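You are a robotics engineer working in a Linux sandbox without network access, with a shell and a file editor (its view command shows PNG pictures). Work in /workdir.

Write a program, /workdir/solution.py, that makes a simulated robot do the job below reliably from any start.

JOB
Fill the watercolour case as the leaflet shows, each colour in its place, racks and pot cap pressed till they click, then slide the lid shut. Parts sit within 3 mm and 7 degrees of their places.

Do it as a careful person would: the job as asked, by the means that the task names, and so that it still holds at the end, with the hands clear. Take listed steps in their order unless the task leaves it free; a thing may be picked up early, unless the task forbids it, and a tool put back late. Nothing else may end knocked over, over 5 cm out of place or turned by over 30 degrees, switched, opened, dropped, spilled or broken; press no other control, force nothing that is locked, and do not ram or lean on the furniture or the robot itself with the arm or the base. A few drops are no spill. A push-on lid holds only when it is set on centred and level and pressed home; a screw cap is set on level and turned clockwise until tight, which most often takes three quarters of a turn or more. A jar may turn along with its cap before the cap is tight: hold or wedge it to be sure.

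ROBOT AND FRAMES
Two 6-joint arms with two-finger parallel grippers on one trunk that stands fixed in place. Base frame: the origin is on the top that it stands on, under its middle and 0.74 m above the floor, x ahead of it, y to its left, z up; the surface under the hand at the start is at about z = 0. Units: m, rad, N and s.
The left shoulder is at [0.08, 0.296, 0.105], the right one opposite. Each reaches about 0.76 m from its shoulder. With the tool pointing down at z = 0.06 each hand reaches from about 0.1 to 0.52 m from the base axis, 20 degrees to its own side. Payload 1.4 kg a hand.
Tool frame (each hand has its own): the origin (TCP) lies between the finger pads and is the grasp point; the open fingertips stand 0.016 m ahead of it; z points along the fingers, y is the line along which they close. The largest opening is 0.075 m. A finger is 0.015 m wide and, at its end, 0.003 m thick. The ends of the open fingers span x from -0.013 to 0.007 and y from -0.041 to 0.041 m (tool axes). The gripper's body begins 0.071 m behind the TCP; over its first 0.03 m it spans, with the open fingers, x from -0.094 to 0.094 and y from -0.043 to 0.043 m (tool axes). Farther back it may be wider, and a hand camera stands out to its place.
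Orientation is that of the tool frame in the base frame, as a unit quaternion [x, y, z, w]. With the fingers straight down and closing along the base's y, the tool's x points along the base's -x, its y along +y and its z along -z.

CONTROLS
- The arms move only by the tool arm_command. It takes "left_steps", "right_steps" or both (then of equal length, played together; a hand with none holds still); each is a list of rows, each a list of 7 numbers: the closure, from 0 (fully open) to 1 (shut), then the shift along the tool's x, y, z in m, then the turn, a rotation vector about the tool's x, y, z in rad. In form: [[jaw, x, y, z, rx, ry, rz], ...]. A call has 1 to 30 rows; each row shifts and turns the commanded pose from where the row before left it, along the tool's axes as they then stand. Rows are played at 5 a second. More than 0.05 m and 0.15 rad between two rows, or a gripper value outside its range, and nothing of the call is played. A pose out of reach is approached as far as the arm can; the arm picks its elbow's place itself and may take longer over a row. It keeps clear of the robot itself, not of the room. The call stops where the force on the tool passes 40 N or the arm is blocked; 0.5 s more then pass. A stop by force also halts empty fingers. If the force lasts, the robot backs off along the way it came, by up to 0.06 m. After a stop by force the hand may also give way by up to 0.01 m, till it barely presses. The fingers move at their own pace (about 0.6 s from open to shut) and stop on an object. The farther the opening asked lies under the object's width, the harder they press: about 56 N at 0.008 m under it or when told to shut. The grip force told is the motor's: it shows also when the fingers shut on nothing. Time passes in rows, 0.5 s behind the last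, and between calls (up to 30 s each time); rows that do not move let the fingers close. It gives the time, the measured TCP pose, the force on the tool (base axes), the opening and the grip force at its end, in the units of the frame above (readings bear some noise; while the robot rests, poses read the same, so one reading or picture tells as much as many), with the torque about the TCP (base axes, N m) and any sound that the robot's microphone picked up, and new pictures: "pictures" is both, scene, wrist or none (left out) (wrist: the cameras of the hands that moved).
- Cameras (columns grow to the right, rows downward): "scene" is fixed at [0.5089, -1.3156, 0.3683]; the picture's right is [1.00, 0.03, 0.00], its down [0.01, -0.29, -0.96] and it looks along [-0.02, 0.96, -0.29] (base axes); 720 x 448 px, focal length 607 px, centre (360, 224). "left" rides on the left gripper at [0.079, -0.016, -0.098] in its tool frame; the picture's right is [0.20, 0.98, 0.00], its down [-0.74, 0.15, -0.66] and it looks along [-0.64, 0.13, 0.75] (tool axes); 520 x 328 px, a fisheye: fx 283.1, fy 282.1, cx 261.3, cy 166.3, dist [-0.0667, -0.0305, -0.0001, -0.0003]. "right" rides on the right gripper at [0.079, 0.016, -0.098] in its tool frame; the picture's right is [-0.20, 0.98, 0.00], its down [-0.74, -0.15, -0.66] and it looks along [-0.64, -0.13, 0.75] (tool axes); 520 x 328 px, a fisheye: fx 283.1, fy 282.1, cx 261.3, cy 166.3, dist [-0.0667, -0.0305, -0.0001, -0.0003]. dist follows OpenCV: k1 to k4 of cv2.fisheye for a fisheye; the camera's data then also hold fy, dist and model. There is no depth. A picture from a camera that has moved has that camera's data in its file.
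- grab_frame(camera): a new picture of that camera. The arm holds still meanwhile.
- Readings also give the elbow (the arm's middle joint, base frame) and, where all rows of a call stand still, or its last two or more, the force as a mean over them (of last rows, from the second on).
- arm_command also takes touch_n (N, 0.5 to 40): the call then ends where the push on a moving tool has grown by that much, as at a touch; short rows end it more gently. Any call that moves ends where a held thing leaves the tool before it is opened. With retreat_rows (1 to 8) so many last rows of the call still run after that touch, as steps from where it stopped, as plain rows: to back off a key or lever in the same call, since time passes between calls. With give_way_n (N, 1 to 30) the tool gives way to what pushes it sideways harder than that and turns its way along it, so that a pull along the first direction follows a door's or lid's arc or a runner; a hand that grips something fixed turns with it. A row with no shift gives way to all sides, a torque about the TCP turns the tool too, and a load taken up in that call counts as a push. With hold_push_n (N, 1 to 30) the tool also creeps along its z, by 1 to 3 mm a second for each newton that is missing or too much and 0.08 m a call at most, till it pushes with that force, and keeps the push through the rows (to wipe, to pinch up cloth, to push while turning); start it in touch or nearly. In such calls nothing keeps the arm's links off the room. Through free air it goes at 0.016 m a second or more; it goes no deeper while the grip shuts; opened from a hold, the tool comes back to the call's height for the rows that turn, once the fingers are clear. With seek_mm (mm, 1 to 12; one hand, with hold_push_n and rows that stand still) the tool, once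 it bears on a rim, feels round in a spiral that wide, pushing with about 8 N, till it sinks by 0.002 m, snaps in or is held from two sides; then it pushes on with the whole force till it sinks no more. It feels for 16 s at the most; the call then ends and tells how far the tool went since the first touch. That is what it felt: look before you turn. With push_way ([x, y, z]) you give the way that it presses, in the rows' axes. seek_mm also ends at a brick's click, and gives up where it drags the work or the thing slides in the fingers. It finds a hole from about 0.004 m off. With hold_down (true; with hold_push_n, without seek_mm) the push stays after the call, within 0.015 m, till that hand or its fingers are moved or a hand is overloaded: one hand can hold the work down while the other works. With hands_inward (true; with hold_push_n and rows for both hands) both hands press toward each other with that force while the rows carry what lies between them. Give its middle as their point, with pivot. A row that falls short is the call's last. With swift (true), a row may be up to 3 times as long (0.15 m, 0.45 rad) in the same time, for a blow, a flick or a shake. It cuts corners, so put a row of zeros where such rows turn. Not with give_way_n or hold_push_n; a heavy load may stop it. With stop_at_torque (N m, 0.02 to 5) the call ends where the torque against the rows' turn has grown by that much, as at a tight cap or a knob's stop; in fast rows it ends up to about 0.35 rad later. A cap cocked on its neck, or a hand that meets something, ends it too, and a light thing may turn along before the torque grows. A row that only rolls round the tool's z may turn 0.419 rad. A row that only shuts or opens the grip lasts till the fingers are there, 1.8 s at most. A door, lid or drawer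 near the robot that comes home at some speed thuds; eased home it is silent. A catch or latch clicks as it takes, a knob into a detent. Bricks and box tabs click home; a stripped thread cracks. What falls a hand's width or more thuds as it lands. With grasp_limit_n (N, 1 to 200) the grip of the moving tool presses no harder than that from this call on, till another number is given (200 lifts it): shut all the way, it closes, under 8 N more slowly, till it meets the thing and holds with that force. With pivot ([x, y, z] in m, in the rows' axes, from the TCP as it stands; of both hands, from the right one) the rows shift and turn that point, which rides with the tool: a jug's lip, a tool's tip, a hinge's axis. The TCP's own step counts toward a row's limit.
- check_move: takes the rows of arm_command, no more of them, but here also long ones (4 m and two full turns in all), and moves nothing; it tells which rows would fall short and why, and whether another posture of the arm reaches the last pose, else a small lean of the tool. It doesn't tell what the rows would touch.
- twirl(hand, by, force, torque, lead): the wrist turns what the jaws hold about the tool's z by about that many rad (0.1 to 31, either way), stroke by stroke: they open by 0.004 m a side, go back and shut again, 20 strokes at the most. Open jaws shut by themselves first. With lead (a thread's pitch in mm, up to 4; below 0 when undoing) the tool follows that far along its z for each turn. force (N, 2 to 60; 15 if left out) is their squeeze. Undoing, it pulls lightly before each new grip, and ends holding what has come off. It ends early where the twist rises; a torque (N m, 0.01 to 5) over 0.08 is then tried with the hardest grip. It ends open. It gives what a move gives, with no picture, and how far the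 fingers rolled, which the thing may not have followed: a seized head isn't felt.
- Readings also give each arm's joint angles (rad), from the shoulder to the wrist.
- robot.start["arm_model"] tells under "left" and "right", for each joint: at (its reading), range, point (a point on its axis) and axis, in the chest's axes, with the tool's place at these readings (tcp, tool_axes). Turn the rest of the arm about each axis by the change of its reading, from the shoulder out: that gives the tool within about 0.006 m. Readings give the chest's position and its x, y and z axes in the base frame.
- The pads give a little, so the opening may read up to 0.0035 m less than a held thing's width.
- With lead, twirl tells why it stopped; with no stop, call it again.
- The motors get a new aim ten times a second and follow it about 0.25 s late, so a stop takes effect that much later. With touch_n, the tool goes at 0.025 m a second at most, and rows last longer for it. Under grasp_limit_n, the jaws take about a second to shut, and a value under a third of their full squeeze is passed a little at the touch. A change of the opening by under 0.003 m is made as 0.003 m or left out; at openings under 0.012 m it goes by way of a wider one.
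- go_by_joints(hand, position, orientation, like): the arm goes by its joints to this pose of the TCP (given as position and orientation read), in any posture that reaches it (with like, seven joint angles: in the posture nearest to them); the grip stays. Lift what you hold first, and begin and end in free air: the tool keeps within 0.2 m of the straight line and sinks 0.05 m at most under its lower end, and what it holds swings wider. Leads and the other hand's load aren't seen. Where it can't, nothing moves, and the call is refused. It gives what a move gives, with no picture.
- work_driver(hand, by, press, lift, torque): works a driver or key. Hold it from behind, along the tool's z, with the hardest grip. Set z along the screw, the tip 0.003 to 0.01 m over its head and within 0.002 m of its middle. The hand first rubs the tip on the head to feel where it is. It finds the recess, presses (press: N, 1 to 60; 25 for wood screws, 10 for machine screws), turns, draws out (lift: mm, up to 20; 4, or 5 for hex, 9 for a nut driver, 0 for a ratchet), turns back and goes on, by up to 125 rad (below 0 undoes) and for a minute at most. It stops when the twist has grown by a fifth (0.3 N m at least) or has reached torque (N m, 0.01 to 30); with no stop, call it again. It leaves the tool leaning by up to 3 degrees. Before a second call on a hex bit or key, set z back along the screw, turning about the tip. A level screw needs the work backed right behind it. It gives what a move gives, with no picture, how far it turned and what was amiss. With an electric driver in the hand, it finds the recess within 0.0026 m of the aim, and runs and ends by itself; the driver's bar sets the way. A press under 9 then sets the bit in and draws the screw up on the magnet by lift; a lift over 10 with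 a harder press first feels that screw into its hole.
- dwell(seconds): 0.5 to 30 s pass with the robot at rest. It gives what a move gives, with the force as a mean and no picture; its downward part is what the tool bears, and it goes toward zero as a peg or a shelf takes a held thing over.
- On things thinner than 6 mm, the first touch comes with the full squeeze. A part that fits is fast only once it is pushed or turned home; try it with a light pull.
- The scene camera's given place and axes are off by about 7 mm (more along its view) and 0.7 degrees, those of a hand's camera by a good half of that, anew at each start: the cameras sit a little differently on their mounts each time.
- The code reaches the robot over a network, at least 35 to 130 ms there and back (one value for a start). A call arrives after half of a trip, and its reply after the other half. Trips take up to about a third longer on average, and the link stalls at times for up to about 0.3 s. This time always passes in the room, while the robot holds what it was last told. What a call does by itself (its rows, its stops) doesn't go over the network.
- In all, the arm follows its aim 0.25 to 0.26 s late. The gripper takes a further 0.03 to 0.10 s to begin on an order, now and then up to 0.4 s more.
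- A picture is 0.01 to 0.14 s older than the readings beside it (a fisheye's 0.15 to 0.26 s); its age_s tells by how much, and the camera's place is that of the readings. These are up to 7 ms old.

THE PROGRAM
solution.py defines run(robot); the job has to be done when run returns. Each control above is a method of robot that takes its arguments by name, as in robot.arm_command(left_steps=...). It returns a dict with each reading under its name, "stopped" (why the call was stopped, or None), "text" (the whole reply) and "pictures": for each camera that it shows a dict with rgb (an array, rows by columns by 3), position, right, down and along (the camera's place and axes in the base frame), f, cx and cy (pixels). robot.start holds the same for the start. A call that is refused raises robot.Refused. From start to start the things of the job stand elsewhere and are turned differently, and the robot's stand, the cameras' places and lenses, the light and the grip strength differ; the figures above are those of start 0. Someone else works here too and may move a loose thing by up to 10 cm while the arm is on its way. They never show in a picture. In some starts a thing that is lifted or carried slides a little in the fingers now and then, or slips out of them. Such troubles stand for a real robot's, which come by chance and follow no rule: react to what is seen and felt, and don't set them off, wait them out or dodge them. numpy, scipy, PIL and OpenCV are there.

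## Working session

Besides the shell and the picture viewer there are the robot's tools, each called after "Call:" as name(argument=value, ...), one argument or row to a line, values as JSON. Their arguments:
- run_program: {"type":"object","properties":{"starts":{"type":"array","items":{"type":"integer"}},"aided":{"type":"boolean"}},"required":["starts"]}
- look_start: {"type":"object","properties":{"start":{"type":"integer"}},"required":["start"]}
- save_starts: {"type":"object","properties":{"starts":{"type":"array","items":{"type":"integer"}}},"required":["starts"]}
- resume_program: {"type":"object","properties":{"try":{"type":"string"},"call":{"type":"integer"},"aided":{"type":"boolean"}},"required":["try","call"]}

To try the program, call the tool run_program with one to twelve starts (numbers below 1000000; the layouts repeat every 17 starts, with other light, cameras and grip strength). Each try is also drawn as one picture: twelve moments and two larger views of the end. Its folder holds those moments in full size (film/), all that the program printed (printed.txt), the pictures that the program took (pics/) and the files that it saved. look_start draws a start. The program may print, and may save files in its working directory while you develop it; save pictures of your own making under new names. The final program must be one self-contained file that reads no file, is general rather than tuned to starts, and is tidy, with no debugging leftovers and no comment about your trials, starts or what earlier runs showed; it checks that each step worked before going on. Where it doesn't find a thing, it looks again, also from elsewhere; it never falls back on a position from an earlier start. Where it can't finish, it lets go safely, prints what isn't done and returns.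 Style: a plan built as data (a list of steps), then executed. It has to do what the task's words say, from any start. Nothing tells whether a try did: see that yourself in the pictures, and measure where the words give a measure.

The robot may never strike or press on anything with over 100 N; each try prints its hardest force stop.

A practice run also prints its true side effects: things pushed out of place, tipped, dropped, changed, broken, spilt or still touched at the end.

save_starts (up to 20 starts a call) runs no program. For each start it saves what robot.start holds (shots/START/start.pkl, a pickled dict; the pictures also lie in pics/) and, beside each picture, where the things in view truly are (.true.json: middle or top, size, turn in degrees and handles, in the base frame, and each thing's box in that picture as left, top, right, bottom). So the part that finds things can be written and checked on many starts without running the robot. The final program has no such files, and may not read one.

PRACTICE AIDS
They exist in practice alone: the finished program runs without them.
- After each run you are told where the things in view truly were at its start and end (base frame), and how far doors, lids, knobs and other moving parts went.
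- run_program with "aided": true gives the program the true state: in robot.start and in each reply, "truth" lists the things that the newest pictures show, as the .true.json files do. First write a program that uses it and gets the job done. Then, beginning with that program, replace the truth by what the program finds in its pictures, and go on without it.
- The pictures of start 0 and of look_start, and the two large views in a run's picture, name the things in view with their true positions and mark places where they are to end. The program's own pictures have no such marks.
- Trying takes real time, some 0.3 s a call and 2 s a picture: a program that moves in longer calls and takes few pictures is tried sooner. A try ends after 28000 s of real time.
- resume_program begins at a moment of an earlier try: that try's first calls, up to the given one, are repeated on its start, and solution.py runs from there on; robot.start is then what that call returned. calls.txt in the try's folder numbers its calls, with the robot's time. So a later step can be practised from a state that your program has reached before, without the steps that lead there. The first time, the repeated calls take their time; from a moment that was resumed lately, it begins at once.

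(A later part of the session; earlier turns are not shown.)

```bash
cd /workdir && cat > e2.py <<'E'
from ed import *
sub('d_arm', '''    def push(self, force, point=PAD, **options):''', '''    def miss(self, T):
        """Where the pads are, from where they would be at a pose and in its axes."""
        return apply(inv(T) @ self.tool, PAD) - PAD

    def settle(self, T, allowed):
        """Make up, joint by joint, for what the friction has left of the way to a pose; False if the pads stay too far off."""
        for _ in range(3):
            if np.all(np.abs(self.miss(T)) < allowed):
                return True
            step = self.reach(T[None])[0] - self.q
            way = np.sign(step) * (np.abs(step) > 0.0015)
            stuck = np.maximum(0.7 - way * self.lag(), 0) * self.friction(self.q) + (1 - way * self.way) * PLAY
            self.play([self.aim + step + way * stuck], 0.012, still=2)
            note("settle", self.miss(T) / MM, np.round(step * 1000), np.round(self.lag(), 1))
        return np.all(np.abs(self.miss(T)) < allowed)

    def push(self, force, point=PAD, **options):''')
cut('k_handler', '''        wanted, allowed = part.T @ grasp.T, np.array''', '''        if not max(grasp.width''', '''        wanted, allowed = part.T @ grasp.T, np.array([0.002, 0.003, 0.001]) * (3 if kind in LARGE_KINDS else 1.5 if kind.round else 1)
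        for attempt in range(5):
            note("miss", arm.miss(wanted) / MM)
            if np.any(np.abs(arm.miss(wanted)) > allowed):
                arm.glide(*[hover(wanted, 0.01)] * (attempt > 0), wanted, pace=0.008, still=2)
            if arm.settle(wanted, allowed * (1 + attempt / 3)):
                break
        else:
            raise Trouble(f"the hand did not get to the {kind.name}")
        arm.grip(0, grasp_limit_n=GRIP_FORCES[kind.name])
        miss = arm.miss(wanted)
        note("gap %.1f" % (arm.gap / MM), arm.reply[arm.name + "_grip_force"], miss / MM)
''')
E
python e2.py; sed -n '/def seize/,/def pinch/p' src/k_handler.py | tail -12
cat > x22.py <<'E'
RESUME = ('055_start17', 's15')
def true_of(part):
    L = [e[3]['truth'] for e in SPY.log if e[3].get('truth')][-1]
    t = min((t for t in L if 'well' in t['name']), key=lambda t: norm(np.array(t['centre'])[:2] - part.middle[:2]))
    return np.array(t['centre']), t['tilt']
def trial(w, part, tilt, side, limit, relax, end):
    arm, kind, room = w.arms[1], part.kind, w.room
    part.T = pose(part.T[:3, 3]) @ rot_z(heading(part.middle - arm.root) - np.pi / 2)
    wide, near = 2 * kind.half[2] / np.sin(tilt) + 0.004, (2 * kind.half[2] - 0.002) * np.sin(tilt) + 0.005
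    def G(y, z, gap): return shift(0, y, 0) @ astride(kind, z, tilt, gap, end) @ shift(side)
    grasp = Grasp(G(-0.007, 0.009, wide), astride(kind, 0.003, 0, CUP_WALL, end), wide, CUP_WALL, 2, np.inf, True)
    move = Move(arm, grasp, part.T, part.T)
    w.approach(part, move)
    felt = w.feel(arm, part, grasp)
    w.spot(part, room.look(arm), 0.004, 0.0004 if felt else 0.0015)
    c0, _ = true_of(part)
    T = part.T @ G(-0.005, 0.007, wide)
    arm.glide(T, pace=0.006, still=2); arm.settle(T, (0.0012, 0.003, 0.003))
    arm.glide(part.T @ G(-0.005, -0.002, wide), pace=0.004, forces=(NO_FORCE, -UP))
    arm.glide(part.T @ G(0.002, -0.002, wide), pace=0.004, forces=(-UP,))
    c1, _ = true_of(part)
    arm.opening = near
    arm.glide(part.T @ G(0.003, -0.002, near), pace=0.004, forces=(-UP,), still=2)
    c2, t2 = true_of(part)
    m = arm.miss(part.T @ G(0.003, 0.0023, near))
    v = room.look(arm); n = SPY.count
    if relax: arm.push(relax * UP, still=1)
    arm.grip(0, grasp_limit_n=limit)
    g1 = arm.gap; c3, t3 = true_of(part)
    arm.grip(0, grasp_limit_n=20)
    arm.hold, arm.held, arm.grasp = inv(astride(kind, 0.003, 0, arm.gap, end)), part, grasp
    arm.glide(hover(arm.tool), pace=0.02, still=2)
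    c4, t4 = true_of(part)
    R = part.T[:3, :3]
    print(n, "tilt %.0f side %.0f lim %d relax %.1f end %.0f felt %d |" % (tilt / DEG, side / MM, limit, relax, end, felt), "miss", m / MM, (c1 - c0) @ R / MM, (c2 - c0) @ R / MM, t2,
          "| gap %.1f" % (g1 / MM), (c3 - c0) @ R / MM, t3, "| %.1f" % (arm.gap / MM), "HELD" if c4[2] > 0.04 else "lost", t4)
    return c4[2] > 0.04, move
def experiment(w):
    global QUIET
    QUIET = True
    room, arm = w.room, w.arms[1]
    part = min((p for p in room.parts if p.kind is WELL_KIND), key=lambda p: norm(p.middle - arm.root))
    pts = bench_points(room); pts[:, 2] = room.ground(pts)
    r = norm(pts[:, :2] - arm.root[:2]); poses = pose(pts)
    gaps = np.min([room.plan_gap(pose(k * unit((pts - arm.root) * (1, 1, 0))) @ poses, part.kind.rim, [b for b in room.boxes([part]) if b[2][2] > BOARD_HEIGHT]) for k in (-0.12, -0.06, 0, 0.03)], 0)
    place = poses[(gaps - np.abs(r - 0.53) * 0.4 - 0.1 * uneven(room, part.kind, poses)).argmax()]
    print("place", place[:3, 3] / MM, norm(place[:2, 3] - arm.root[:2]))
    def home(part):
        for _ in range(4):
            move = first_move(room, [arm], part, place, [arm])
            if w.approach(part, move):
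                w.take(part, move); w.put(part, move)
                if move.last: return
    home(part)
    trials = [(t, s, l, x, e) for t, s, l, x in ((50, 2, 5, 0.01), (58, 2, 5, 0.01), (58, 2, 20, 0), (58, 2, 5, 2), (58, -1, 5, 0.01), (58, 5, 5, 0.01), (62, 2, 5, 0.01)) for e in (0, np.pi)]
    for t, s, l, x, e in trials:
        try:
            held, move = trial(w, part, t * DEG, s * MM, l, x, e)
            if held:
                move.end = place @ rot_z(yaw_of(move.start)) @ shift(0, -0.016, 0) @ rot_x(-25 * DEG) @ shift(0, 0.016, 0.0135)
                w.put(part, move)
            else: raise Trouble('lost')
        except Trouble as e:
            print(SPY.count, e)
            try:
                arm.held = None; arm.grip(0.03); w.recover(False)
                part = min((p for p in room.parts if p.kind is WELL_KIND), key=lambda p: norm(p.middle - place[:3, 3]))
                home(part)
            except Trouble as e: print(SPY.count, e)
        if norm(part.middle[:2] - place[:2, 3]) > 0.04: home(part)
E
./build.sh dev.py x22.py
```

```text
                break
        else:
            raise Trouble(f"the hand did not get to the {kind.name}")
        arm.grip(0, grasp_limit_n=GRIP_FORCES[kind.name])
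        miss = arm.miss(wanted)
        note("gap %.1f" % (arm.gap / MM), arm.reply[arm.name + "_grip_force"], miss / MM)
        if not max(grasp.width - 0.005, 0.0003) < arm.gap < grasp.width + 0.003:
            self.room.phantoms.append((kind, part.middle))
            raise Trouble(f"the {kind.name} was not gripped")
        return pose(-miss * (1, 0, 1)) @ inv(grasp.shut)

    def pinch(self, part, move):
```

Call:
resume_program(
  try="055_start17",
  call=47,
  aided=true,
)

```text
start 17: the program ran to its end; ended at 1070 s after 542 calls; force stops 0; side effects: paints well0 is still touched; picture: runs/056_start17/film.png
truly, at the start (base frame, m): watercolour case middle [0.394, -0.317, 0.026], turned 71.0 degrees; paint pan middle [0.171, -0.229, 0.013], turned 55.0 degrees; paint pan middle [0.207, -0.104, 0.013], turned -45.0 degrees; paint pan middle [0.194, -0.061, 0.013], turned 137.0 degrees; paint pan middle [0.209, -0.199, 0.013], turned -113.0 degrees; paint pan middle [0.206, 0.014, 0.013], turned 133.0 degrees; paint pan middle [0.161, -0.294, 0.007], turned -25.0 degrees; paint pan middle [0.255, 0.076, 0.013], turned 75.0 degrees; paint pan middle [0.109, -0.178, 0.013], turned -159.0 degrees; paint pan middle [0.156, -0.003, 0.013], turned -171.0 degrees; mixing well middle [0.504, -0.503, 0.015], turned -45.0 degrees; mixing well middle [0.708, -0.622, 0.015], turned 32.0 degrees; rinsing pot middle [0.52, -0.76, 0.012], turned -139.0 degrees; travel brush middle [0.621, -0.54, 0.018], turned -45.0 degrees; sliding lid middle [0.698, -0.462, 0.025], turned -45.0 degrees; pan rack middle [0.308, -0.004, 0.011], turned -45.0 degrees
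truly, at the end (base frame, m): watercolour case middle [0.394, -0.317, 0.026], turned 71.0 degrees; paint pan middle [0.171, -0.229, 0.013], turned 55.0 degrees; paint pan middle [0.207, -0.104, 0.013], turned -45.0 degrees; paint pan middle [0.194, -0.061, 0.013], turned 137.0 degrees; paint pan middle [0.209, -0.199, 0.013], turned -113.0 degrees; paint pan middle [0.206, 0.014, 0.013], turned 133.0 degrees; paint pan middle [0.161, -0.294, 0.007], turned -25.0 degrees; paint pan middle [0.255, 0.076, 0.013], turned 75.0 degrees; paint pan middle [0.156, -0.003, 0.013], turned -171.0 degrees; mixing well middle [0.24, -0.552, 0.009], turned 138.0 degrees; mixing well middle [0.708, -0.622, 0.015], turned 32.0 degrees; rinsing pot middle [0.52, -0.76, 0.012], turned -139.0 degrees; travel brush middle [0.621, -0.54, 0.018], turned -45.0 degrees; sliding lid middle [0.698, -0.462, 0.025], turned -45.0 degrees; pan rack middle [0.308, -0.004, 0.011], turned -45.0 degrees; pan rack middle [0.257, -0.054, 0.011], turned -45.0 degrees
place [ 417.5 -700.5    0. ] 0.5368625365044789
78 tilt 50 side 2 lim 5 relax 0.0 end 0 felt 1 | miss [-1.6  0.7  1.7] [0. 0. 0.] [ 0.5  3.6 -0. ] 0 | gap 0.0 [ 2.5 51.2 -0.1] 0 | 0.0 lost 0
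82 lost
125 tilt 50 side 2 lim 5 relax 0.0 end 3 felt 1 | miss [-0.5  1.6 -1. ] [0. 0. 0.] [ 0.7  0.7 -0. ] 0 | gap 3.7 [ 3.4  1.  11. ] 54 | 3.0 HELD 54
129 the right arm can't reach
174 tilt 58 side 2 lim 5 relax 0.0 end 0 felt 1 | miss [-0.8  0.1  1.3] [0. 0. 0.] [-0.1  1.4 -0. ] 0 | gap 0.0 [-4.  19.6 -0. ] 0 | 0.0 lost 0
178 lost
226 tilt 58 side 2 lim 5 relax 0.0 end 3 felt 1 | miss [-1.7 -1.1  1.9] [0. 0. 0.] [-0.2  2.8 -0. ] 0 | gap 2.5 [ 3.3  5.2 13. ] 60 | 2.5 HELD 60
230 the right arm can't reach
273 tilt 58 side 2 lim 20 relax 0.0 end 0 felt 1 | miss [-1.1  0.5  1.7] [0. 0. 0.] [ 0.6  2.2 -0. ] 0 | gap 0.0 [-6.8 43.5 -0.1] 0 | 0.0 lost 0
276 lost
318 tilt 58 side 2 lim 20 relax 0.0 end 3 felt 1 | miss [-1.  -0.8  1.9] [0. 0. 0.] [-0.1  1.4 -0. ] 0 | gap 0.0 [ 2.7 15.  -0.1] 180 | 0.0 lost 180
321 lost
367 tilt 58 side 2 lim 5 relax 2.0 end 0 felt 1 | miss [-1.8  1.1  2.2] [0. 0. 0.] [-0.1  1.4 -0. ] 180 | gap 0.0 [ 0.  10.6 -0. ] 180 | 0.0 lost 180
371 lost
414 tilt 58 side 2 lim 5 relax 2.0 end 3 felt 1 | miss [-0.5 -0.2  0.3] [0. 0. 0.] [0. 0. 0.] 180 | gap 0.0 [ 0.4  5.  -0.1] 180 | 0.0 lost 180
418 lost
460 tilt 58 side -1 lim 5 relax 0.0 end 0 felt 1 | miss [-1.4  0.4  2. ] [0. 0. 0.] [-0.2  2.8 -0. ] 180 | gap 0.0 [-0.7 11.3 -0.1] 180 | 0.0 lost 180
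464 lost
510 tilt 58 side -1 lim 5 relax 0.0 end 3 felt 1 | miss [ 0.6  0.1 -0.4] [0. 0. 0.] [0. 0. 0.] 179 | gap 0.0 [ 1.3 14.9 -0.3] 180 | 0.0 lost 180
514 lost
557 tilt 58 side 5 lim 5 relax 0.0 end 0 felt 1 | miss [-1.1  0.9  2.6] [0. 0. 0.] [-0.2  2.8 -0. ] 180 | gap 0.4 [ 0.7 65.2 -0.4] 180 | 0.4 lost 180
561 lost
576 the well is not where it was
File "solution.py", line 1028, in glide | self.follow(self.reach(np.array(poses[1:])), pace, **options) | File "solution.py", line 3058, in _spied_follow | _follow(arm, path, pace, still, forces, **k) | File "solution.py", line 1016, in follow | self.play(aims, pace, still, **options) | File "solution.py", line 1001, in play | raise Trouble(f"the {self.name} arm was held up: {reply['stopped'] or 'it fell short'}") | <run_path>.Trouble: the right arm was held up: stopped in row 7 (right hand): the held thing left the tool; the commanded pose is now the measured one |
```

```bash
cd /workdir && cat > t106.py <<'E'
# t106.py RUN calls: crops round the pads
from vw import *
import os
ims=[];half=int(os.environ.get('H',50));sc=int(os.environ.get('S',4))
V,_=views_of(sys.argv[1])
for c in sys.argv[2:]:
    c=min(V,key=lambda k:abs(k-int(c)));v=V[c];im=canvas(v,sc,.8)
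    im=crop(im,v,apply(v.e['tool'],PAD),half,sc).copy();cv2.putText(im,'%d'%c,(4,16),0,.55,(0,255,255),2);ims.append(im)
sheet(ims,int(os.environ.get('C',4)))
E
H=55 S=4 C=3 python t106.py 056_start17 78 125 174 226 273 318; python t85.py 056_start17 72 82 2>&1 | tail -12
```

```text
Traceback (most recent call last):
  File "/workdir/t85.py", line 3, in <module>
    run,a,b=sys.argv[1],int(sys.argv[2]),int(sys.argv[3]);L=pickle.load(open(rundir(run)+'/log.pkl','rb'));w=loadck(run,'s1' if os.path.exists(rundir(run)+'/ck_s1.pkl') else 's15');lags={l['call']:l for l in L['lags']}
                                                                                                             ~~~~~~^^^^^^^^^^^^^^^^^^^^^^^^^^^^^^^^^^^^^^^^^^^^^^^^^^^^^^^^^^^^^^^^^
  File "/workdir/dl.py", line 7, in loadck
    return U(open(rundir(run)+'/ck_%s.pkl'%name,'rb')).load()[1]
             ~~~~^^^^^^^^^^^^^^^^^^^^^^^^^^^^^^^^^^^^
FileNotFoundError: [Errno 2] No such file or directory: '/workdir/runs/056_start17/ck_s15.pkl'
```

View /workdir/pics/a.png

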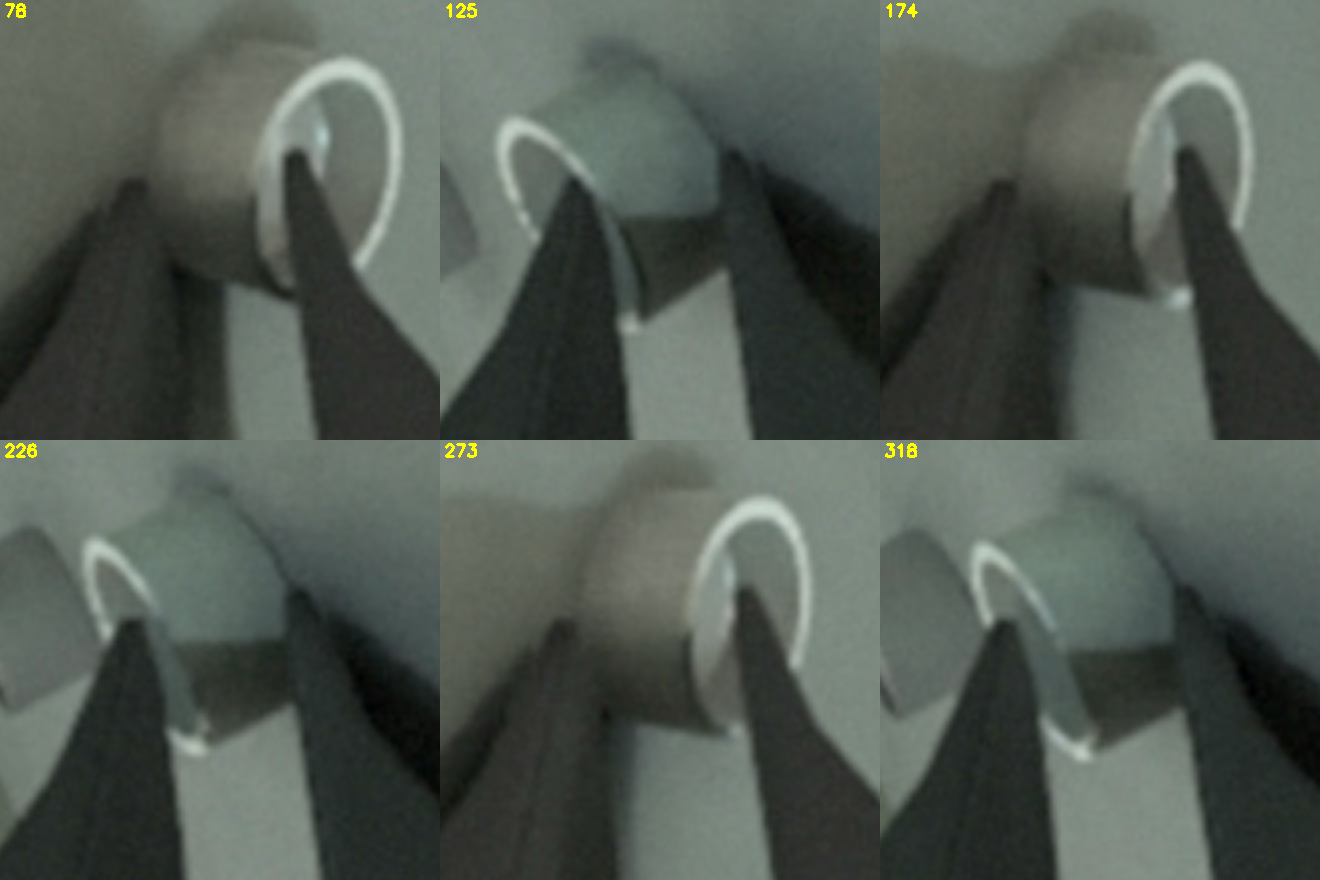

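```bash
cd /workdir && python - <<'E'
s=open('x22.py').read()
a=s.index("    m = arm.miss(part.T @ G(0.003"); b=s.index("def experiment")
s=s[:a]+'''    R = part.T[:3, :3]; out = []; p0 = apply(arm.tool, PAD); n = SPY.count
    if relax: arm.push(relax * UP, still=1)
    for g in (14, 10.5, 7, 3.5, 0):
        if g * MM > near - 0.003: continue
        arm.grip(g * MM); c, t = true_of(part); room.look(arm)
        out.append("%.1f:(%.0f %.0f %.0f t%d|%.0f %.0f)" % (arm.gap / MM, *((c - c0) @ R / MM), t, *((apply(arm.tool, PAD) - p0) @ R / MM)[1:]))
    arm.hold, arm.held, arm.grasp = inv(astride(kind, 0.003, 0, arm.gap, end)), part, grasp
    arm.glide(hover(arm.tool), pace=0.02, still=2)
    c4, t4 = true_of(part)
    print(n, "t%.0f s%.0f x%.0f e%.0f" % (tilt / DEG, side / MM, relax, end), " ".join(out), "HELD" if c4[2] > 0.04 else "lost")
    if c4[2] < 0.04:
        arm.held = None; part.T = pose((c4 - c0) * (1, 1, 0)) @ part.T
        assert t4 < 20
    return c4[2] > 0.04, move
'''+s[b:]
a=s.index("    trials = ")
s=s[:a]+'''    for t, s, x, e in ((50, 2, 0, 0), (50, 2, 0, np.pi), (50, 6, 0, 0), (50, -2, 0, np.pi), (50, 2, 2, 0), (58, 4, 2, np.pi)):
        held, move = trial(w, part, t * DEG, s * MM, 0, x, e)
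        if held: w.put_away(arm)
        if norm(part.middle[:2] - place[:2, 3]) > 0.04: home(part)
'''
open('x22.py','w').write(s)
E
./build.sh dev.py x22.py
```

```text
(no output)
```

Call:
resume_program(
  try="055_start17",
  call=47,
  aided=true,
)

```text
start 17: the program ran to its end; ended at 354 s after 148 calls; force stops 0; side effects: none; picture: runs/057_start17/film.png
truly, at the start (base frame, m): watercolour case middle [0.394, -0.317, 0.026], turned 71.0 degrees; paint pan middle [0.171, -0.229, 0.013], turned 55.0 degrees; paint pan middle [0.207, -0.104, 0.013], turned -45.0 degrees; paint pan middle [0.194, -0.061, 0.013], turned 137.0 degrees; paint pan middle [0.209, -0.199, 0.013], turned -113.0 degrees; paint pan middle [0.206, 0.014, 0.013], turned 133.0 degrees; paint pan middle [0.161, -0.294, 0.007], turned -25.0 degrees; paint pan middle [0.255, 0.076, 0.013], turned 75.0 degrees; paint pan middle [0.109, -0.178, 0.013], turned -159.0 degrees; paint pan middle [0.156, -0.003, 0.013], turned -171.0 degrees; mixing well middle [0.504, -0.503, 0.015], turned -45.0 degrees; mixing well middle [0.708, -0.622, 0.015], turned 32.0 degrees; rinsing pot middle [0.52, -0.76, 0.012], turned -139.0 degrees; travel brush middle [0.621, -0.54, 0.018], turned -45.0 degrees; sliding lid middle [0.698, -0.462, 0.025], turned -45.0 degrees; pan rack middle [0.308, -0.004, 0.011], turned -45.0 degrees
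truly, at the end (base frame, m): watercolour case middle [0.394, -0.317, 0.026], turned 71.0 degrees; paint pan middle [0.171, -0.229, 0.013], turned 55.0 degrees; paint pan middle [0.051, -0.128, 0.012], turned -8.0 degrees; paint pan middle [0.209, -0.199, 0.013], turned -113.0 degrees; paint pan middle [0.161, -0.294, 0.007], turned -25.0 degrees; paint pan middle [0.255, 0.076, 0.013], turned 75.0 degrees; paint pan middle [0.109, -0.178, 0.013], turned -159.0 degrees; mixing well middle [0.425, -0.723, 0.016], turned 20.0 degrees; mixing well middle [0.708, -0.622, 0.015], turned 32.0 degrees; rinsing pot middle [0.52, -0.76, 0.012], turned -139.0 degrees; travel brush middle [0.621, -0.54, 0.018], turned -45.0 degrees; sliding lid middle [0.698, -0.462, 0.025], turned -45.0 degrees; pan rack middle [0.308, -0.004, 0.011], turned -45.0 degrees; pan rack middle [0.257, -0.054, 0.011], turned -45.0 degrees; pot cap middle [0.502, -0.588, 0.009], turned -79.0 degrees; parts board middle [0.654, -0.506, 0.01], turned -45.0 degrees
place [ 417.5 -700.5    0. ] 0.5368625365044789
76 t50 s2 x0 e0 10.3:(-0 6 2 t10|1 1) 7.3:(-0 8 8 t50|2 0) 4.6:(-0 7 8 t55|2 -0) 2.5:(-0 7 8 t54|3 0) HELD
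122 t50 s2 x0 e3 10.6:(4 5 2 t11|1 1) 6.7:(31 34 -0 t0|-0 -3) 2.2:(31 34 -0 t0|-2 -5) 0.0:(31 34 -0 t0|-2 -6) lost
165 t50 s6 x0 e0 9.7:(-2 8 -0 t1|2 2) 10.2:(-4 12 0 t0|3 2) 4.5:(-6 16 0 t3|5 4) 0.0:(-6 17 0 t0|-0 -5) lost
186 t50 s-2 x0 e3 9.9:(7 -1 7 t90|0 -2) 8.1:(7 -1 7 t90|-0 -3) 4.3:(7 -1 7 t90|-0 -3) 0.0:(7 -1 7 t90|-1 -5) lost
File "solution.py", line 3070, in run | experiment(w) | File "solution.py", line 3143, in experiment | held, move = trial(w, part, t * DEG, s * MM, 0, x, e) | File "solution.py", line 3123, in trial | assert t4 < 20 | AssertionError |
```

```bash
cd /workdir && cat t24.py | head -40; python t24.py 2>&1 | tail -3; python -c "import mujoco" 2>&1 | tail -1
```

```text
from t19 import *
ims=[]
for s in map(int,sys.argv[1:]):
    room,arms=getroom(s);im=np.full((600,640,3),255,np.uint8);B=inv(room.bench)
    def px(p): p=apply(B,p);return np.int32(np.c_[320-p[...,1]*520,110-p[...,0]*640*520/640])
    def box(T,lo,hi,col): cv2.polylines(im,[px(apply(T,MM*np.array([[lo[0],lo[1],0],[hi[0],lo[1],0],[hi[0],hi[1],0],[lo[0],hi[1],0]])))],True,col,1)
    for T,lo,hi in room.furniture(): box(T,lo,hi,(120,60,0))
    box(room.case.T,(128,-68),(375,68),(0,160,0));box(room.leaflet,(0,-211),(146,211),(0,0,0))
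    for p in room.parts:
        if p.kind.round: cv2.circle(im,tuple(px(p.middle[None])[0]),int(p.kind.half[0]*520),(255,0,0) if p.kind.name=='cap' else (0,0,200),1)
        else:
            for lo,hi in p.kind.boxes: box(p.T,lo,hi,(0,0,200))
    for a in room.arms:
        c=tuple(px(a.root[None])[0]);box(pose(a.root),(-39,-103),(39,103),(0,0,0))
        if a in arms: cv2.circle(im,c,260,(200,200,200),1);cv2.circle(im,c,int(.66*520),(200,200,200),1)
    cv2.circle(im,tuple(px(np.zeros((1,3)))[0]),28,(0,0,0),-1);cv2.putText(im,str(s),(5,60),0,.7,(0,0,0),2);ims.append(im[30:480])
sheet(ims,3)
  File "/workdir/dbg.py", line 11, in sheet
    h=max(i.shape[0] for i in ims);w=max(i.shape[1] for i in ims)
ValueError: max() iterable argument is empty
```

```bash
cd /workdir && timeout 550 python t24.py 0 1 5 10 12 16 2>&1 | tail -3
```

```text
(no output)
```

View /workdir/pics/a.png

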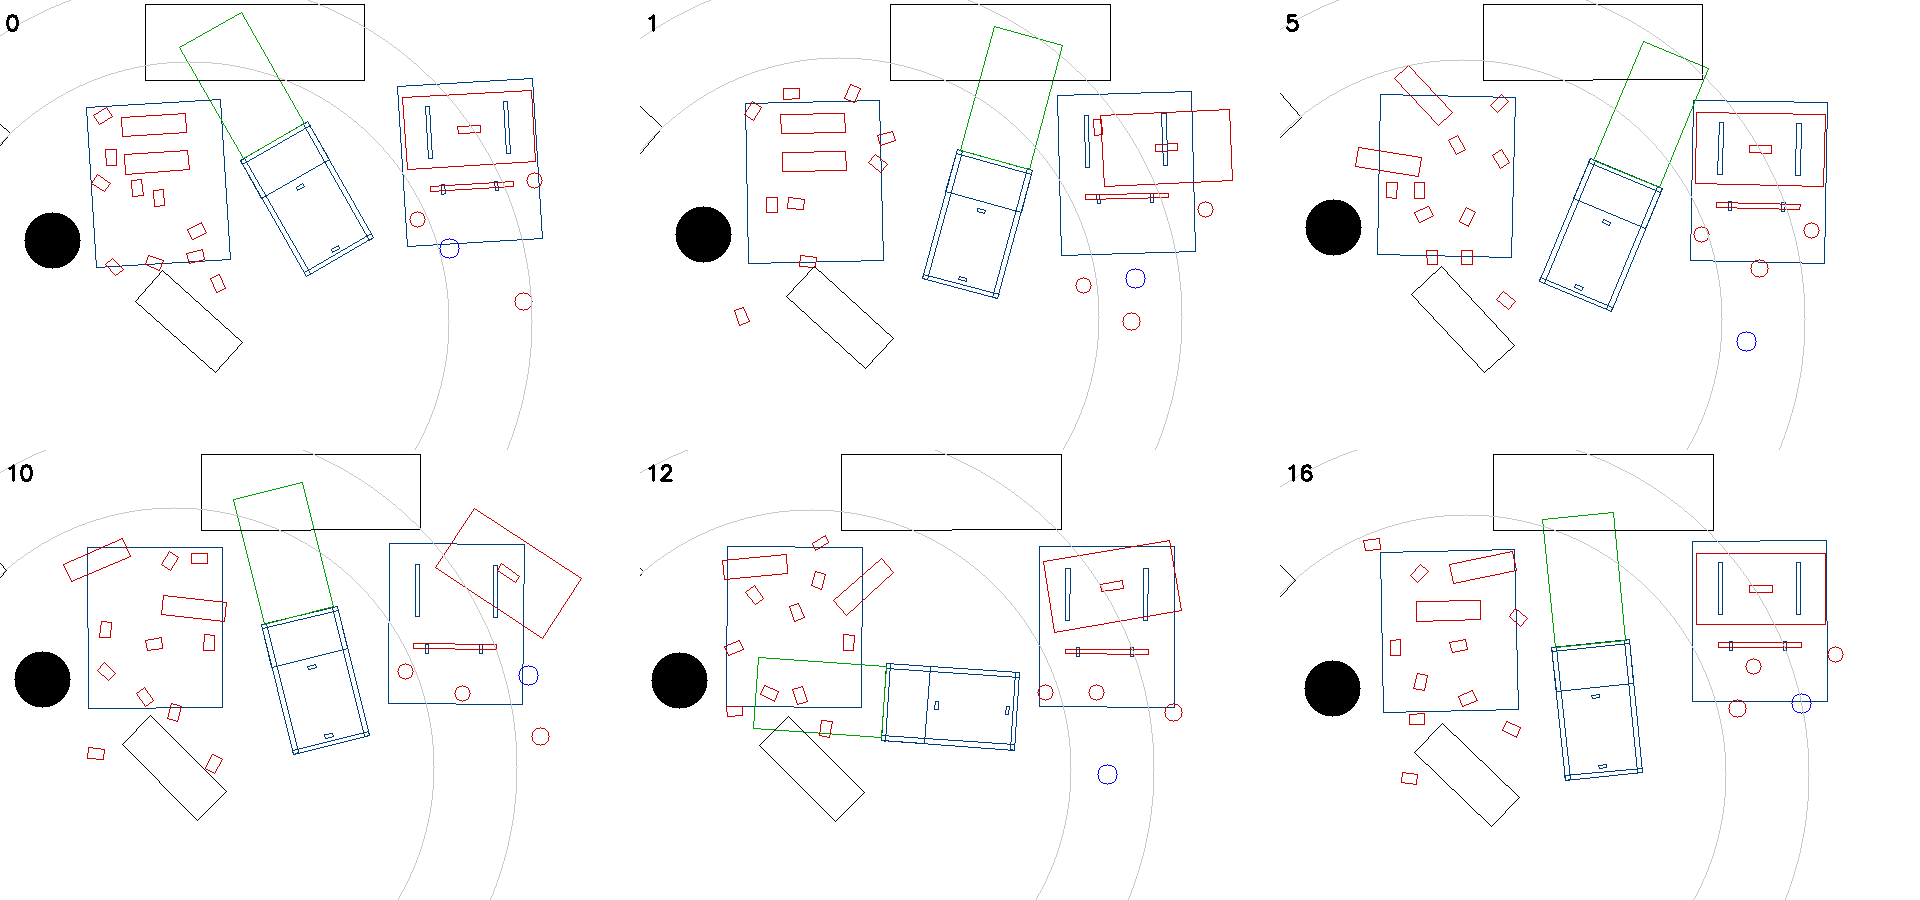

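```bash
cd /workdir && python - <<'E'
s=open('x22.py').read()
a=s.index("    if relax: arm.push(relax"); b=s.index("    arm.hold, arm.held, arm.grasp = inv(astride")
s=s[:a]+'''    contact = (2 * kind.half[2] - 0.003) * np.sin(tilt)
    for g, back in limit:
        arm.opening = max(contact + g * MM, 0)
        if back is None: arm.grip(arm.opening)
        else: arm.glide(part.T @ G((3 - back) * MM, -0.001, arm.opening), pace=0.004, forces=(-0.7 * UP,), still=2)
        c, t = true_of(part)
        out.append("%.1f:(%.0f %.0f %.0f t%d|%.0f %.0f)" % (arm.gap / MM, *((c - c0) @ R / MM), t, *((apply(arm.tool, PAD) - p0) @ R / MM)[1:]))
'''+s[b:]
s=s.replace("        assert t4 < 20\n","        if t4 > 20: w.search(part.middle)\n")
a=s.index("    for t, s, x, e in ((50")
s=s[:a]+'''    drag = [(2, 3), (2, 10), (2, 18), (2, 30), (2, 45)]
    tip = [(2, 3), (2, 12), (-1.5, 18), (-5, 22), (-99, None)]
    for t, s, x, e in ((50, 2, drag, 0), (58, 2, drag, np.pi), (50, 2, tip, np.pi), (58, 2, tip, 0), (58, 2, tip, np.pi), (50, 5, tip, 0)):
        held, move = trial(w, part, t * DEG, s * MM, x, 0, e)
        if held: w.put_away(arm)
        part = min((p for p in room.parts if p.kind is WELL_KIND), key=lambda p: norm(p.middle - place[:3, 3]))
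        if norm(part.middle[:2] - place[:2, 3]) > 0.06 or part.T[2, 2] < 0.9: home(part)
'''
s=s.replace("arm.glide(hover(arm.tool), pace=0.02, still=2)\n    c4","arm.opening = 0 if limit[-1][1] is None else wide\n    arm.glide(shift(z=0.05) @ arm.tool, pace=0.02, still=2)\n    c4")
open('x22.py','w').write(s)
E
./build.sh dev.py x22.py
```

```text
(no output)
```

Call:
resume_program(
  try="055_start17",
  call=47,
  aided=true,
)

```text
start 17: the program ran to its end; ended at 327 s after 119 calls; force stops 0; side effects: none; picture: runs/058_start17/film.png
truly, at the start (base frame, m): watercolour case middle [0.394, -0.317, 0.026], turned 71.0 degrees; paint pan middle [0.171, -0.229, 0.013], turned 55.0 degrees; paint pan middle [0.207, -0.104, 0.013], turned -45.0 degrees; paint pan middle [0.194, -0.061, 0.013], turned 137.0 degrees; paint pan middle [0.209, -0.199, 0.013], turned -113.0 degrees; paint pan middle [0.206, 0.014, 0.013], turned 133.0 degrees; paint pan middle [0.161, -0.294, 0.007], turned -25.0 degrees; paint pan middle [0.255, 0.076, 0.013], turned 75.0 degrees; paint pan middle [0.109, -0.178, 0.013], turned -159.0 degrees; paint pan middle [0.156, -0.003, 0.013], turned -171.0 degrees; mixing well middle [0.504, -0.503, 0.015], turned -45.0 degrees; mixing well middle [0.708, -0.622, 0.015], turned 32.0 degrees; rinsing pot middle [0.52, -0.76, 0.012], turned -139.0 degrees; travel brush middle [0.621, -0.54, 0.018], turned -45.0 degrees; sliding lid middle [0.698, -0.462, 0.025], turned -45.0 degrees; pan rack middle [0.308, -0.004, 0.011], turned -45.0 degrees
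truly, at the end (base frame, m): watercolour case middle [0.394, -0.317, 0.026], turned 71.0 degrees; paint pan middle [0.171, -0.229, 0.013], turned 55.0 degrees; paint pan middle [0.207, -0.104, 0.013], turned -45.0 degrees; paint pan middle [0.051, -0.128, 0.012], turned -8.0 degrees; paint pan middle [0.194, -0.061, 0.013], turned 137.0 degrees; paint pan middle [0.209, -0.199, 0.013], turned -113.0 degrees; paint pan middle [0.206, 0.014, 0.013], turned 133.0 degrees; paint pan middle [0.161, -0.294, 0.007], turned -25.0 degrees; paint pan middle [0.255, 0.076, 0.013], turned 75.0 degrees; paint pan middle [0.156, -0.003, 0.013], turned -171.0 degrees; mixing well middle [0.275, -0.587, 0.009], turned 26.0 degrees; mixing well middle [0.708, -0.622, 0.015], turned 32.0 degrees; rinsing pot middle [0.52, -0.76, 0.012], turned -139.0 degrees; travel brush middle [0.621, -0.54, 0.018], turned -45.0 degrees; sliding lid middle [0.698, -0.462, 0.025], turned -45.0 degrees; pan rack middle [0.308, -0.004, 0.011], turned -45.0 degrees
place [ 417.5 -700.5    0. ] 0.5368625365044789
77 t50 s2 x0 e0 12.4:(-2 -1 6 t31|-6 -1) 12.3:(-3 -3 7 t39|-10 -1) 12.3:(-4 -7 8 t48|-17 -1) 12.3:(-5 -1 0 t0|-31 -2) 12.4:(-5 -1 0 t0|-45 -2) lost
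95 t58 s2 x0 e3 14.3:(1 1 2 t11|-2 -1) 13.9:(3 -4 6 t32|-10 -1) 13.9:(1 -4 0 t0|-19 -1) 13.9:(1 -4 0 t0|-31 -1) 13.9:(1 -4 0 t0|-45 -2) lost
112 t50 s2 x0 e3 12.2:(1 0 2 t11|1 -0) 11.8:(3 -8 7 t39|-8 -1) 14.4:(6 -10 6 t29|-15 0) 6.1:(8 -25 7 t90|-23 -4) 0.0:(3 -25 7 t90|-25 -6) lost
File "solution.py", line 3151, in experiment | if norm(part.middle[:2] - place[:2, 3]) > 0.06 or part.T[2, 2] < 0.9: home(part) | File "solution.py", line 3142, in home | w.take(part, move); w.put(part, move) | File "solution.py", line 2459, in put | self.spot(part, self.draw_back(arm), 0.014) | File "solution.py", line 2299, in spot | raise Trouble(f"the {kind.name} is not where it was") | <run_path>.Trouble: the well is not where it was |
```

```bash
cd /workdir && python - <<'E'
s=open('x22.py').read()
a=s.index("    contact = (2 * kind"); b=s.index("    arm.hold, arm.held, arm.grasp = inv(astride")
s=s[:a]+'''    def log():
        c, t = true_of(part)
        out.append("%.1f:(%.0f %.0f %.0f t%d|%.0f %.0f)" % (arm.gap / MM, *((c - c0) @ R / MM), t, *((apply(arm.tool, PAD) - p0) @ R / MM)[1:]))
    log()
    for back in np.arange(limit, limit + 9, 2):
        arm.glide(part.T @ G((2 - back) * MM, -0.001, near), pace=0.003, forces=(-0.7 * UP,), still=2)
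        log()
        if (apply(inv(part.T) @ arm.tool @ inv(G(0, 0.002, near)), np.array([0, -kind.half[0], 0]))[1] + kind.half[0]) / MM < 3.5 - limit: break
    room.look(arm)
    arm.grip(0, grasp_limit_n=20); log()
'''+s[b:]
s=s.replace("(2 * kind.half[2] - 0.002) * np.sin(tilt) + 0.005","(2 * kind.half[2] - 0.003) * np.sin(tilt) + 0.003")
s=s.replace("arm.opening = 0 if limit[-1][1] is None else wide\n    ","")
s=s.replace("G(0.003, -0.002, near)","G(0.002, -0.002, near)")
a=s.index("    drag = [(2, 3)")
s=s[:a]+'''    for t, s, x, e in ((50, 2, 7, 0), (58, 2, 8, np.pi), (50, 2, 7, np.pi), (58, 2, 8, 0), (58, 5, 8, np.pi), (58, -1, 8, 0), (58, 5, 8, 0), (58, -1, 8, np.pi), (62, 2, 10, 0), (62, 2, 10, np.pi)):
      for k in range(3):
        try:
            if k: w.recover(False)
            part = min((p for p in room.parts if p.kind is WELL_KIND), key=lambda p: norm(p.middle - place[:3, 3]))
            if norm(part.middle[:2] - place[:2, 3]) > 0.05 or part.T[2, 2] < 0.9: home(part)
            held, move = trial(w, part, t * DEG, s * MM, x, 0, e)
            if held:
                move.end = place @ rot_z(yaw_of(move.start)) @ shift(0, -0.016, 0) @ rot_x(40 * DEG) @ shift(0, 0.016, 0)
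                w.put(part, move)
            break
        except Trouble as err: print(SPY.count, err)
'''
open('x22.py','w').write(s)
E
./build.sh dev.py x22.py
```

```text
(no output)
```

Call:
resume_program(
  try="055_start17",
  call=47,
  aided=true,
)

```text
start 17: the program ran to its end; ended at 566 s after 255 calls; force stops 0; side effects: none; picture: runs/059_start17/film.png
truly, at the start (base frame, m): watercolour case middle [0.394, -0.317, 0.026], turned 71.0 degrees; paint pan middle [0.171, -0.229, 0.013], turned 55.0 degrees; paint pan middle [0.207, -0.104, 0.013], turned -45.0 degrees; paint pan middle [0.194, -0.061, 0.013], turned 137.0 degrees; paint pan middle [0.209, -0.199, 0.013], turned -113.0 degrees; paint pan middle [0.206, 0.014, 0.013], turned 133.0 degrees; paint pan middle [0.161, -0.294, 0.007], turned -25.0 degrees; paint pan middle [0.255, 0.076, 0.013], turned 75.0 degrees; paint pan middle [0.109, -0.178, 0.013], turned -159.0 degrees; paint pan middle [0.156, -0.003, 0.013], turned -171.0 degrees; mixing well middle [0.504, -0.503, 0.015], turned -45.0 degrees; mixing well middle [0.708, -0.622, 0.015], turned 32.0 degrees; rinsing pot middle [0.52, -0.76, 0.012], turned -139.0 degrees; travel brush middle [0.621, -0.54, 0.018], turned -45.0 degrees; sliding lid middle [0.698, -0.462, 0.025], turned -45.0 degrees; pan rack middle [0.308, -0.004, 0.011], turned -45.0 degrees
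truly, at the end (base frame, m): watercolour case middle [0.394, -0.317, 0.026], turned 71.0 degrees; paint pan middle [0.171, -0.229, 0.013], turned 55.0 degrees; paint pan middle [0.051, -0.128, 0.012], turned -8.0 degrees; paint pan middle [0.161, -0.294, 0.007], turned -25.0 degrees; paint pan middle [0.255, 0.076, 0.013], turned 75.0 degrees; paint pan middle [0.109, -0.178, 0.013], turned -159.0 degrees; mixing well middle [0.417, -0.715, 0.009], turned -135.0 degrees; mixing well middle [0.708, -0.622, 0.015], turned 32.0 degrees; rinsing pot middle [0.52, -0.76, 0.012], turned -139.0 degrees; travel brush middle [0.621, -0.54, 0.018], turned -45.0 degrees; sliding lid middle [0.698, -0.462, 0.025], turned -45.0 degrees; pan rack middle [0.308, -0.004, 0.011], turned -45.0 degrees; pan rack middle [0.257, -0.054, 0.011], turned -45.0 degrees; pot cap middle [0.502, -0.588, 0.009], turned -79.0 degrees; parts board middle [0.654, -0.506, 0.01], turned -45.0 degrees
place [ 417.5 -700.5    0. ] 0.5368625365044789
77 t50 s2 x0 e0 13.8:(-3 1 1 t5|0 0) 13.8:(-3 -2 5 t24|-6 0) 13.8:(-4 -4 6 t30|-8 2) 3.6:(-3 -12 8 t52|-10 0) HELD
104 t58 s2 x0 e3 14.4:(1 -1 2 t8|0 0) 14.3:(2 -3 5 t22|-4 0) 14.3:(2 -5 6 t28|-7 1) 4.0:(3 -15 9 t59|-10 -2) HELD
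130 t50 s2 x0 e3 11.8:(3 2 1 t8|0 0) 14.9:(4 -0 3 t17|-5 0) 14.9:(4 -3 5 t25|-9 -0) 3.7:(5 -12 8 t55|-11 -1) HELD
157 t58 s2 x0 e0 14.3:(-2 2 1 t8|0 0) 14.3:(-2 -2 5 t27|-6 0) 14.1:(-3 -4 6 t32|-10 -0) 0.0:(-3 19 -0 t0|-15 -6) lost
174 t58 s5 x0 e3 15.0:(0 0 0 t0|0 0) 14.9:(3 -4 5 t26|-6 -1) 14.9:(3 -5 6 t31|-8 -1) 0.3:(-0 -11 9 t67|-11 -2) HELD
200 t58 s-1 x0 e0 14.9:(1 1 -0 t0|0 0) 15.0:(0 -3 3 t13|-5 0) 14.9:(-0 -4 4 t18|-6 1) 14.9:(-0 -5 5 t26|-9 1) 2.9:(-1 -12 9 t58|-10 0) HELD
226 t58 s5 x0 e0 14.7:(0 4 -0 t0|0 0) 14.7:(1 1 3 t14|-9 0) 14.5:(-2 -2 6 t31|-12 -2) 0.0:(32 17 -0 t0|-16 -7) lost
242 t58 s-1 x0 e3 14.9:(-1 1 -0 t0|0 0) 14.5:(0 -3 4 t18|-6 1) 14.5:(1 -6 5 t25|-9 0) 2.7:(3 -12 8 t60|-11 -0) HELD
269 t62 s2 x0 e0 14.5:(0 0 0 t0|0 0) 14.5:(-1 -3 4 t20|-8 -0) 14.5:(-1 -6 6 t28|-10 0) 1.3:(1 -16 8 t73|-14 -4) HELD
297 t62 s2 x0 e3 15.4:(0 0 0 t1|0 0) 15.4:(0 -4 3 t16|-9 1) 15.4:(0 -3 0 t0|-12 2) 0.0:(0 -3 0 t0|-17 -6) lost
```

```bash
cd /workdir && python - <<'E'
s=open('x22.py').read()
a=s.index("    for back in np.arange(limit"); b=s.index("    arm.hold, arm.held, arm.grasp = inv(astride")
s=s[:a]+'''    start = arm.tool
    for back in np.arange(limit, limit + 9, 1.5):
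        arm.glide(part.T @ G((2 - back) * MM, -0.003, near), pace=0.003, forces=(-1.2 * UP,), still=2)
        if -(apply(arm.tool, PAD) - p0) @ R[:, 1] / MM > limit - 1: break
    log()
    for g in np.arange(near - 0.0035, 0.005, -0.0035):
        arm.opening = g
        arm.push(-1.5 * UP, still=2); log()
    arm.grip(0, grasp_limit_n=20); log()
'''+s[b:]
s=s.replace("(2 * kind.half[2] - 0.003) * np.sin(tilt) + 0.003","(2 * kind.half[2] - 0.003) * np.sin(tilt) + 0.0025")
a=s.index("    for t, s, x, e in ((50"); b=s.index("      for k in range(3)")
s=s[:a]+'''    for t, s, x, e in [(t, s, x, e) for t, s, x in ((58, -1, 5), (62, -1, 5), (58, -1, 3), (58, -3.5, 5), (58, 1.5, 5), (50, -1, 5)) for e in (0, np.pi)]:
'''+s[b:]
open('x22.py','w').write(s)
E
./build.sh dev.py x22.py
```

```text
(no output)
```

Call:
resume_program(
  try="055_start17",
  call=47,
  aided=true,
)

```text
start 17: the program ran to its end; ended at 783 s after 380 calls; force stops 0; side effects: none; picture: runs/060_start17/film.png
truly, at the start (base frame, m): watercolour case middle [0.394, -0.317, 0.026], turned 71.0 degrees; paint pan middle [0.171, -0.229, 0.013], turned 55.0 degrees; paint pan middle [0.207, -0.104, 0.013], turned -45.0 degrees; paint pan middle [0.194, -0.061, 0.013], turned 137.0 degrees; paint pan middle [0.209, -0.199, 0.013], turned -113.0 degrees; paint pan middle [0.206, 0.014, 0.013], turned 133.0 degrees; paint pan middle [0.161, -0.294, 0.007], turned -25.0 degrees; paint pan middle [0.255, 0.076, 0.013], turned 75.0 degrees; paint pan middle [0.109, -0.178, 0.013], turned -159.0 degrees; paint pan middle [0.156, -0.003, 0.013], turned -171.0 degrees; mixing well middle [0.504, -0.503, 0.015], turned -45.0 degrees; mixing well middle [0.708,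 -0.622, 0.015], turned 32.0 degrees; rinsing pot middle [0.52, -0.76, 0.012], turned -139.0 degrees; travel brush middle [0.621, -0.54, 0.018], turned -45.0 degrees; sliding lid middle [0.698, -0.462, 0.025], turned -45.0 degrees; pan rack middle [0.308, -0.004, 0.011], turned -45.0 degrees
truly, at the end (base frame, m): watercolour case middle [0.394, -0.317, 0.026], turned 71.0 degrees; paint pan middle [0.171, -0.229, 0.013], turned 55.0 degrees; paint pan middle [0.207, -0.104, 0.013], turned -45.0 degrees; paint pan middle [0.051, -0.128, 0.012], turned -8.0 degrees; paint pan middle [0.194, -0.061, 0.013], turned 137.0 degrees; paint pan middle [0.209, -0.199, 0.013], turned -113.0 degrees; paint pan middle [0.206, 0.014, 0.013], turned 133.0 degrees; paint pan middle [0.161, -0.294, 0.007], turned -25.0 degrees; paint pan middle [0.255, 0.076, 0.013], turned 75.0 degrees; paint pan middle [0.109, -0.178, 0.013], turned -159.0 degrees; paint pan middle [0.156, -0.003, 0.013], turned -171.0 degrees; mixing well middle [0.456, -0.753, 0.009], turned 175.0 degrees; mixing well middle [0.708, -0.622, 0.015], turned 32.0 degrees; rinsing pot middle [0.52, -0.76, 0.012], turned -139.0 degrees; travel brush middle [0.621, -0.54, 0.018], turned -45.0 degrees; sliding lid middle [0.698, -0.462, 0.025], turned -45.0 degrees
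place [ 417.5 -700.5    0. ] 0.5368625365044789
81 t58 s-1 x0 e0 15.6:(0 0 0 t0|0 0) 15.8:(-1 -2 2 t11|-5 0) 12.7:(0 -3 2 t10|-5 0) 12.7:(-1 -2 0 t0|-4 2) 0.0:(-1 2 -0 t0|-9 -6) lost
101 t58 s-1 x0 e3 14.7:(1 1 -0 t0|0 0) 14.7:(0 -1 2 t9|-4 1) 10.8:(1 -2 3 t13|-4 1) 12.7:(1 -1 0 t0|-4 1) 0.0:(2 41 -0 t0|-5 -1) lost
119 t62 s-1 x0 e0 14.1:(-0 1 -0 t0|0 0) 14.1:(-1 -2 3 t16|-5 -0) 11.2:(-1 -2 4 t17|-5 -0) 7.3:(-1 -1 5 t27|-4 1) 2.5:(-2 -6 9 t64|-6 -2) HELD
134 the well is not where it was
157 t62 s-1 x0 e0 14.5:(0 0 0 t0|0 0) 14.5:(-1 -3 3 t15|-4 0) 11.5:(-1 -3 4 t17|-4 0) 7.3:(-2 -4 6 t35|-4 1) 2.5:(-3 -6 9 t63|-5 -1) HELD
183 t62 s-1 x0 e3 14.4:(0 0 0 t0|0 0) 14.3:(1 -3 4 t18|-5 -0) 11.4:(1 -3 4 t19|-5 1) 7.5:(1 -3 5 t25|-4 2) 2.7:(2 -7 9 t64|-5 -1) HELD
212 t58 s-1 x0 e0 14.1:(1 2 -0 t0|0 0) 14.1:(-1 -1 3 t13|-4 1) 11.2:(-1 -1 3 t15|-4 1) 6.6:(-1 -6 9 t61|-6 -2) 2.9:(-1 -6 9 t63|-6 -2) HELD
241 t58 s-1 x0 e3 14.3:(-1 -1 0 t0|0 0) 14.4:(0 -3 2 t10|-3 0) 10.5:(1 -3 3 t13|-4 1) 4.2:(-1 -1 13 t64|-3 2) 0.0:(-6 -5 4 t160|-6 -4) lost
270 t58 s-4 x0 e0 14.9:(1 2 -0 t180|0 0) 14.9:(-1 -2 0 t180|-4 -0) 10.9:(-1 -1 0 t180|-4 1) 7.0:(-1 1 0 t178|-2 3) 0.0:(-1 1 0 t178|-7 -5) lost
299 t58 s-4 x0 e3 14.7:(0 0 0 t180|0 0) 14.5:(0 0 0 t180|-5 -1) 10.3:(0 0 0 t180|-6 -2) 8.3:(0 0 0 t180|-6 -4) 0.0:(0 0 0 t180|-9 -8) lost
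325 t58 s2 x0 e0 14.9:(-0 1 -0 t180|0 0) 14.9:(-1 -4 0 t180|-5 1) 10.9:(-1 -3 0 t180|-5 1) 7.2:(-1 -1 0 t180|-4 2) 0.0:(-2 7 -0 t180|-9 -5) lost
354 t58 s2 x0 e3 14.7:(1 1 -0 t180|0 0) 14.9:(2 -3 0 t180|-6 1) 10.9:(2 -3 0 t180|-6 1) 11.1:(2 -3 0 t180|-7 1) 0.0:(3 4 -0 t180|-10 -5) lost
382 t50 s-1 x0 e0 13.9:(0 5 -0 t180|0 0) 13.9:(-0 1 -0 t180|-5 0) 8.3:(-0 4 -0 t180|-3 2) 6.0:(-0 4 -0 t180|-3 2) 0.0:(0 12 -0 t180|-7 -3) lost
411 t50 s-1 x0 e3 13.2:(-1 1 -0 t180|0 0) 13.3:(0 0 0 t180|-5 -2) 10.5:(0 0 0 t180|-5 0) 5.3:(0 0 0 t180|-3 2) 0.0:(1 10 -0 t180|-10 -5) lost
```

```bash
cd /workdir && python - <<'E'
s=open('x22.py').read()
a=s.index("    start = arm.tool\n"); b=s.index("    arm.hold, arm.held, arm.grasp = inv(astride")
s=s[:a]+'''    def tip():
        return apply(arm.tool, np.array([0, -np.cos(end) * arm.gap / 2, 0.016]))
    t0 = tip()
    for narrow, goal in limit:
        arm.opening = near - narrow * MM
        for back in np.arange(goal, goal + 9, 1.5):
            arm.glide(part.T @ G((2 - back) * MM, -0.003, arm.opening), pace=0.003, forces=(-1.2 * UP,), still=2)
            if -(tip() - t0) @ R[:, 1] / MM > goal - 1: break
        log()
    room.look(arm)
    arm.grip(0, grasp_limit_n=20); log()
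'''+s[b:]
a=s.index("    for t, s, x, e in [(t"); b=s.index("      for k in range(3)")
s=s[:a]+'''    A, B = ((0, 4), (3.5, 9), (7, 10)), ((0, 6), (3.5, 9))
    for t, s, x, e in [(t, s, x, e) for t, s, x in ((58, -1, A), (62, -1, A), (58, -1, B), (58, -3.5, A), (58, 1.5, A), (50, -1, A)) for e in (0, np.pi)]:
'''+s[b:]
s=s.replace("        if t4 > 20: w.search","        assert t4 < 150\n        if t4 > 20: w.search")
open('x22.py','w').write(s)
E
./build.sh dev.py x22.py; grep "spot well" runs/060_start17/notes.txt | awk '{print $1,$5,$6}' | tr '\n' ' ' | cut -c1-1200
```

```text
50 ['0.89'] [-0.9 53 ['0.69'] [0.3 68 ['0.80'] [1.6 71 ['0.80'] [-0.2 74 ['0.68'] [1.6 92 ['0.75'] [-1.0 95 ['0.66'] [-0.5 111 ['0.80'] [6.4 114 ['0.68'] [0.2 134 ['0.20'] [17.0 149 ['0.78'] [2.4 152 ['0.67'] [1.0 171 ['0.81'] [1.4 175 ['0.73'] [2.4 178 ['0.67'] [-0.5 198 ['0.81'] [0.8 202 ['0.78'] [-1.3 205 ['0.67'] [0.4 227 ['0.79'] [1.8 231 ['0.74'] [1.7 234 ['0.66'] [0.1 261 ['0.50'] [0.7 264 ['0.42'] [0.3 290 ['0.46'] [4.3 293 ['0.39'] [-3.7 317 ['0.51'] [1.5 320 ['0.44'] [-0.2 346 ['0.48'] [3.5 349 ['0.45'] [-0.5 373 ['0.51'] [1.8 376 ['0.46'] [0.3 401 ['0.50'] [4.2 404 ['0.41'] [-2.2 
```

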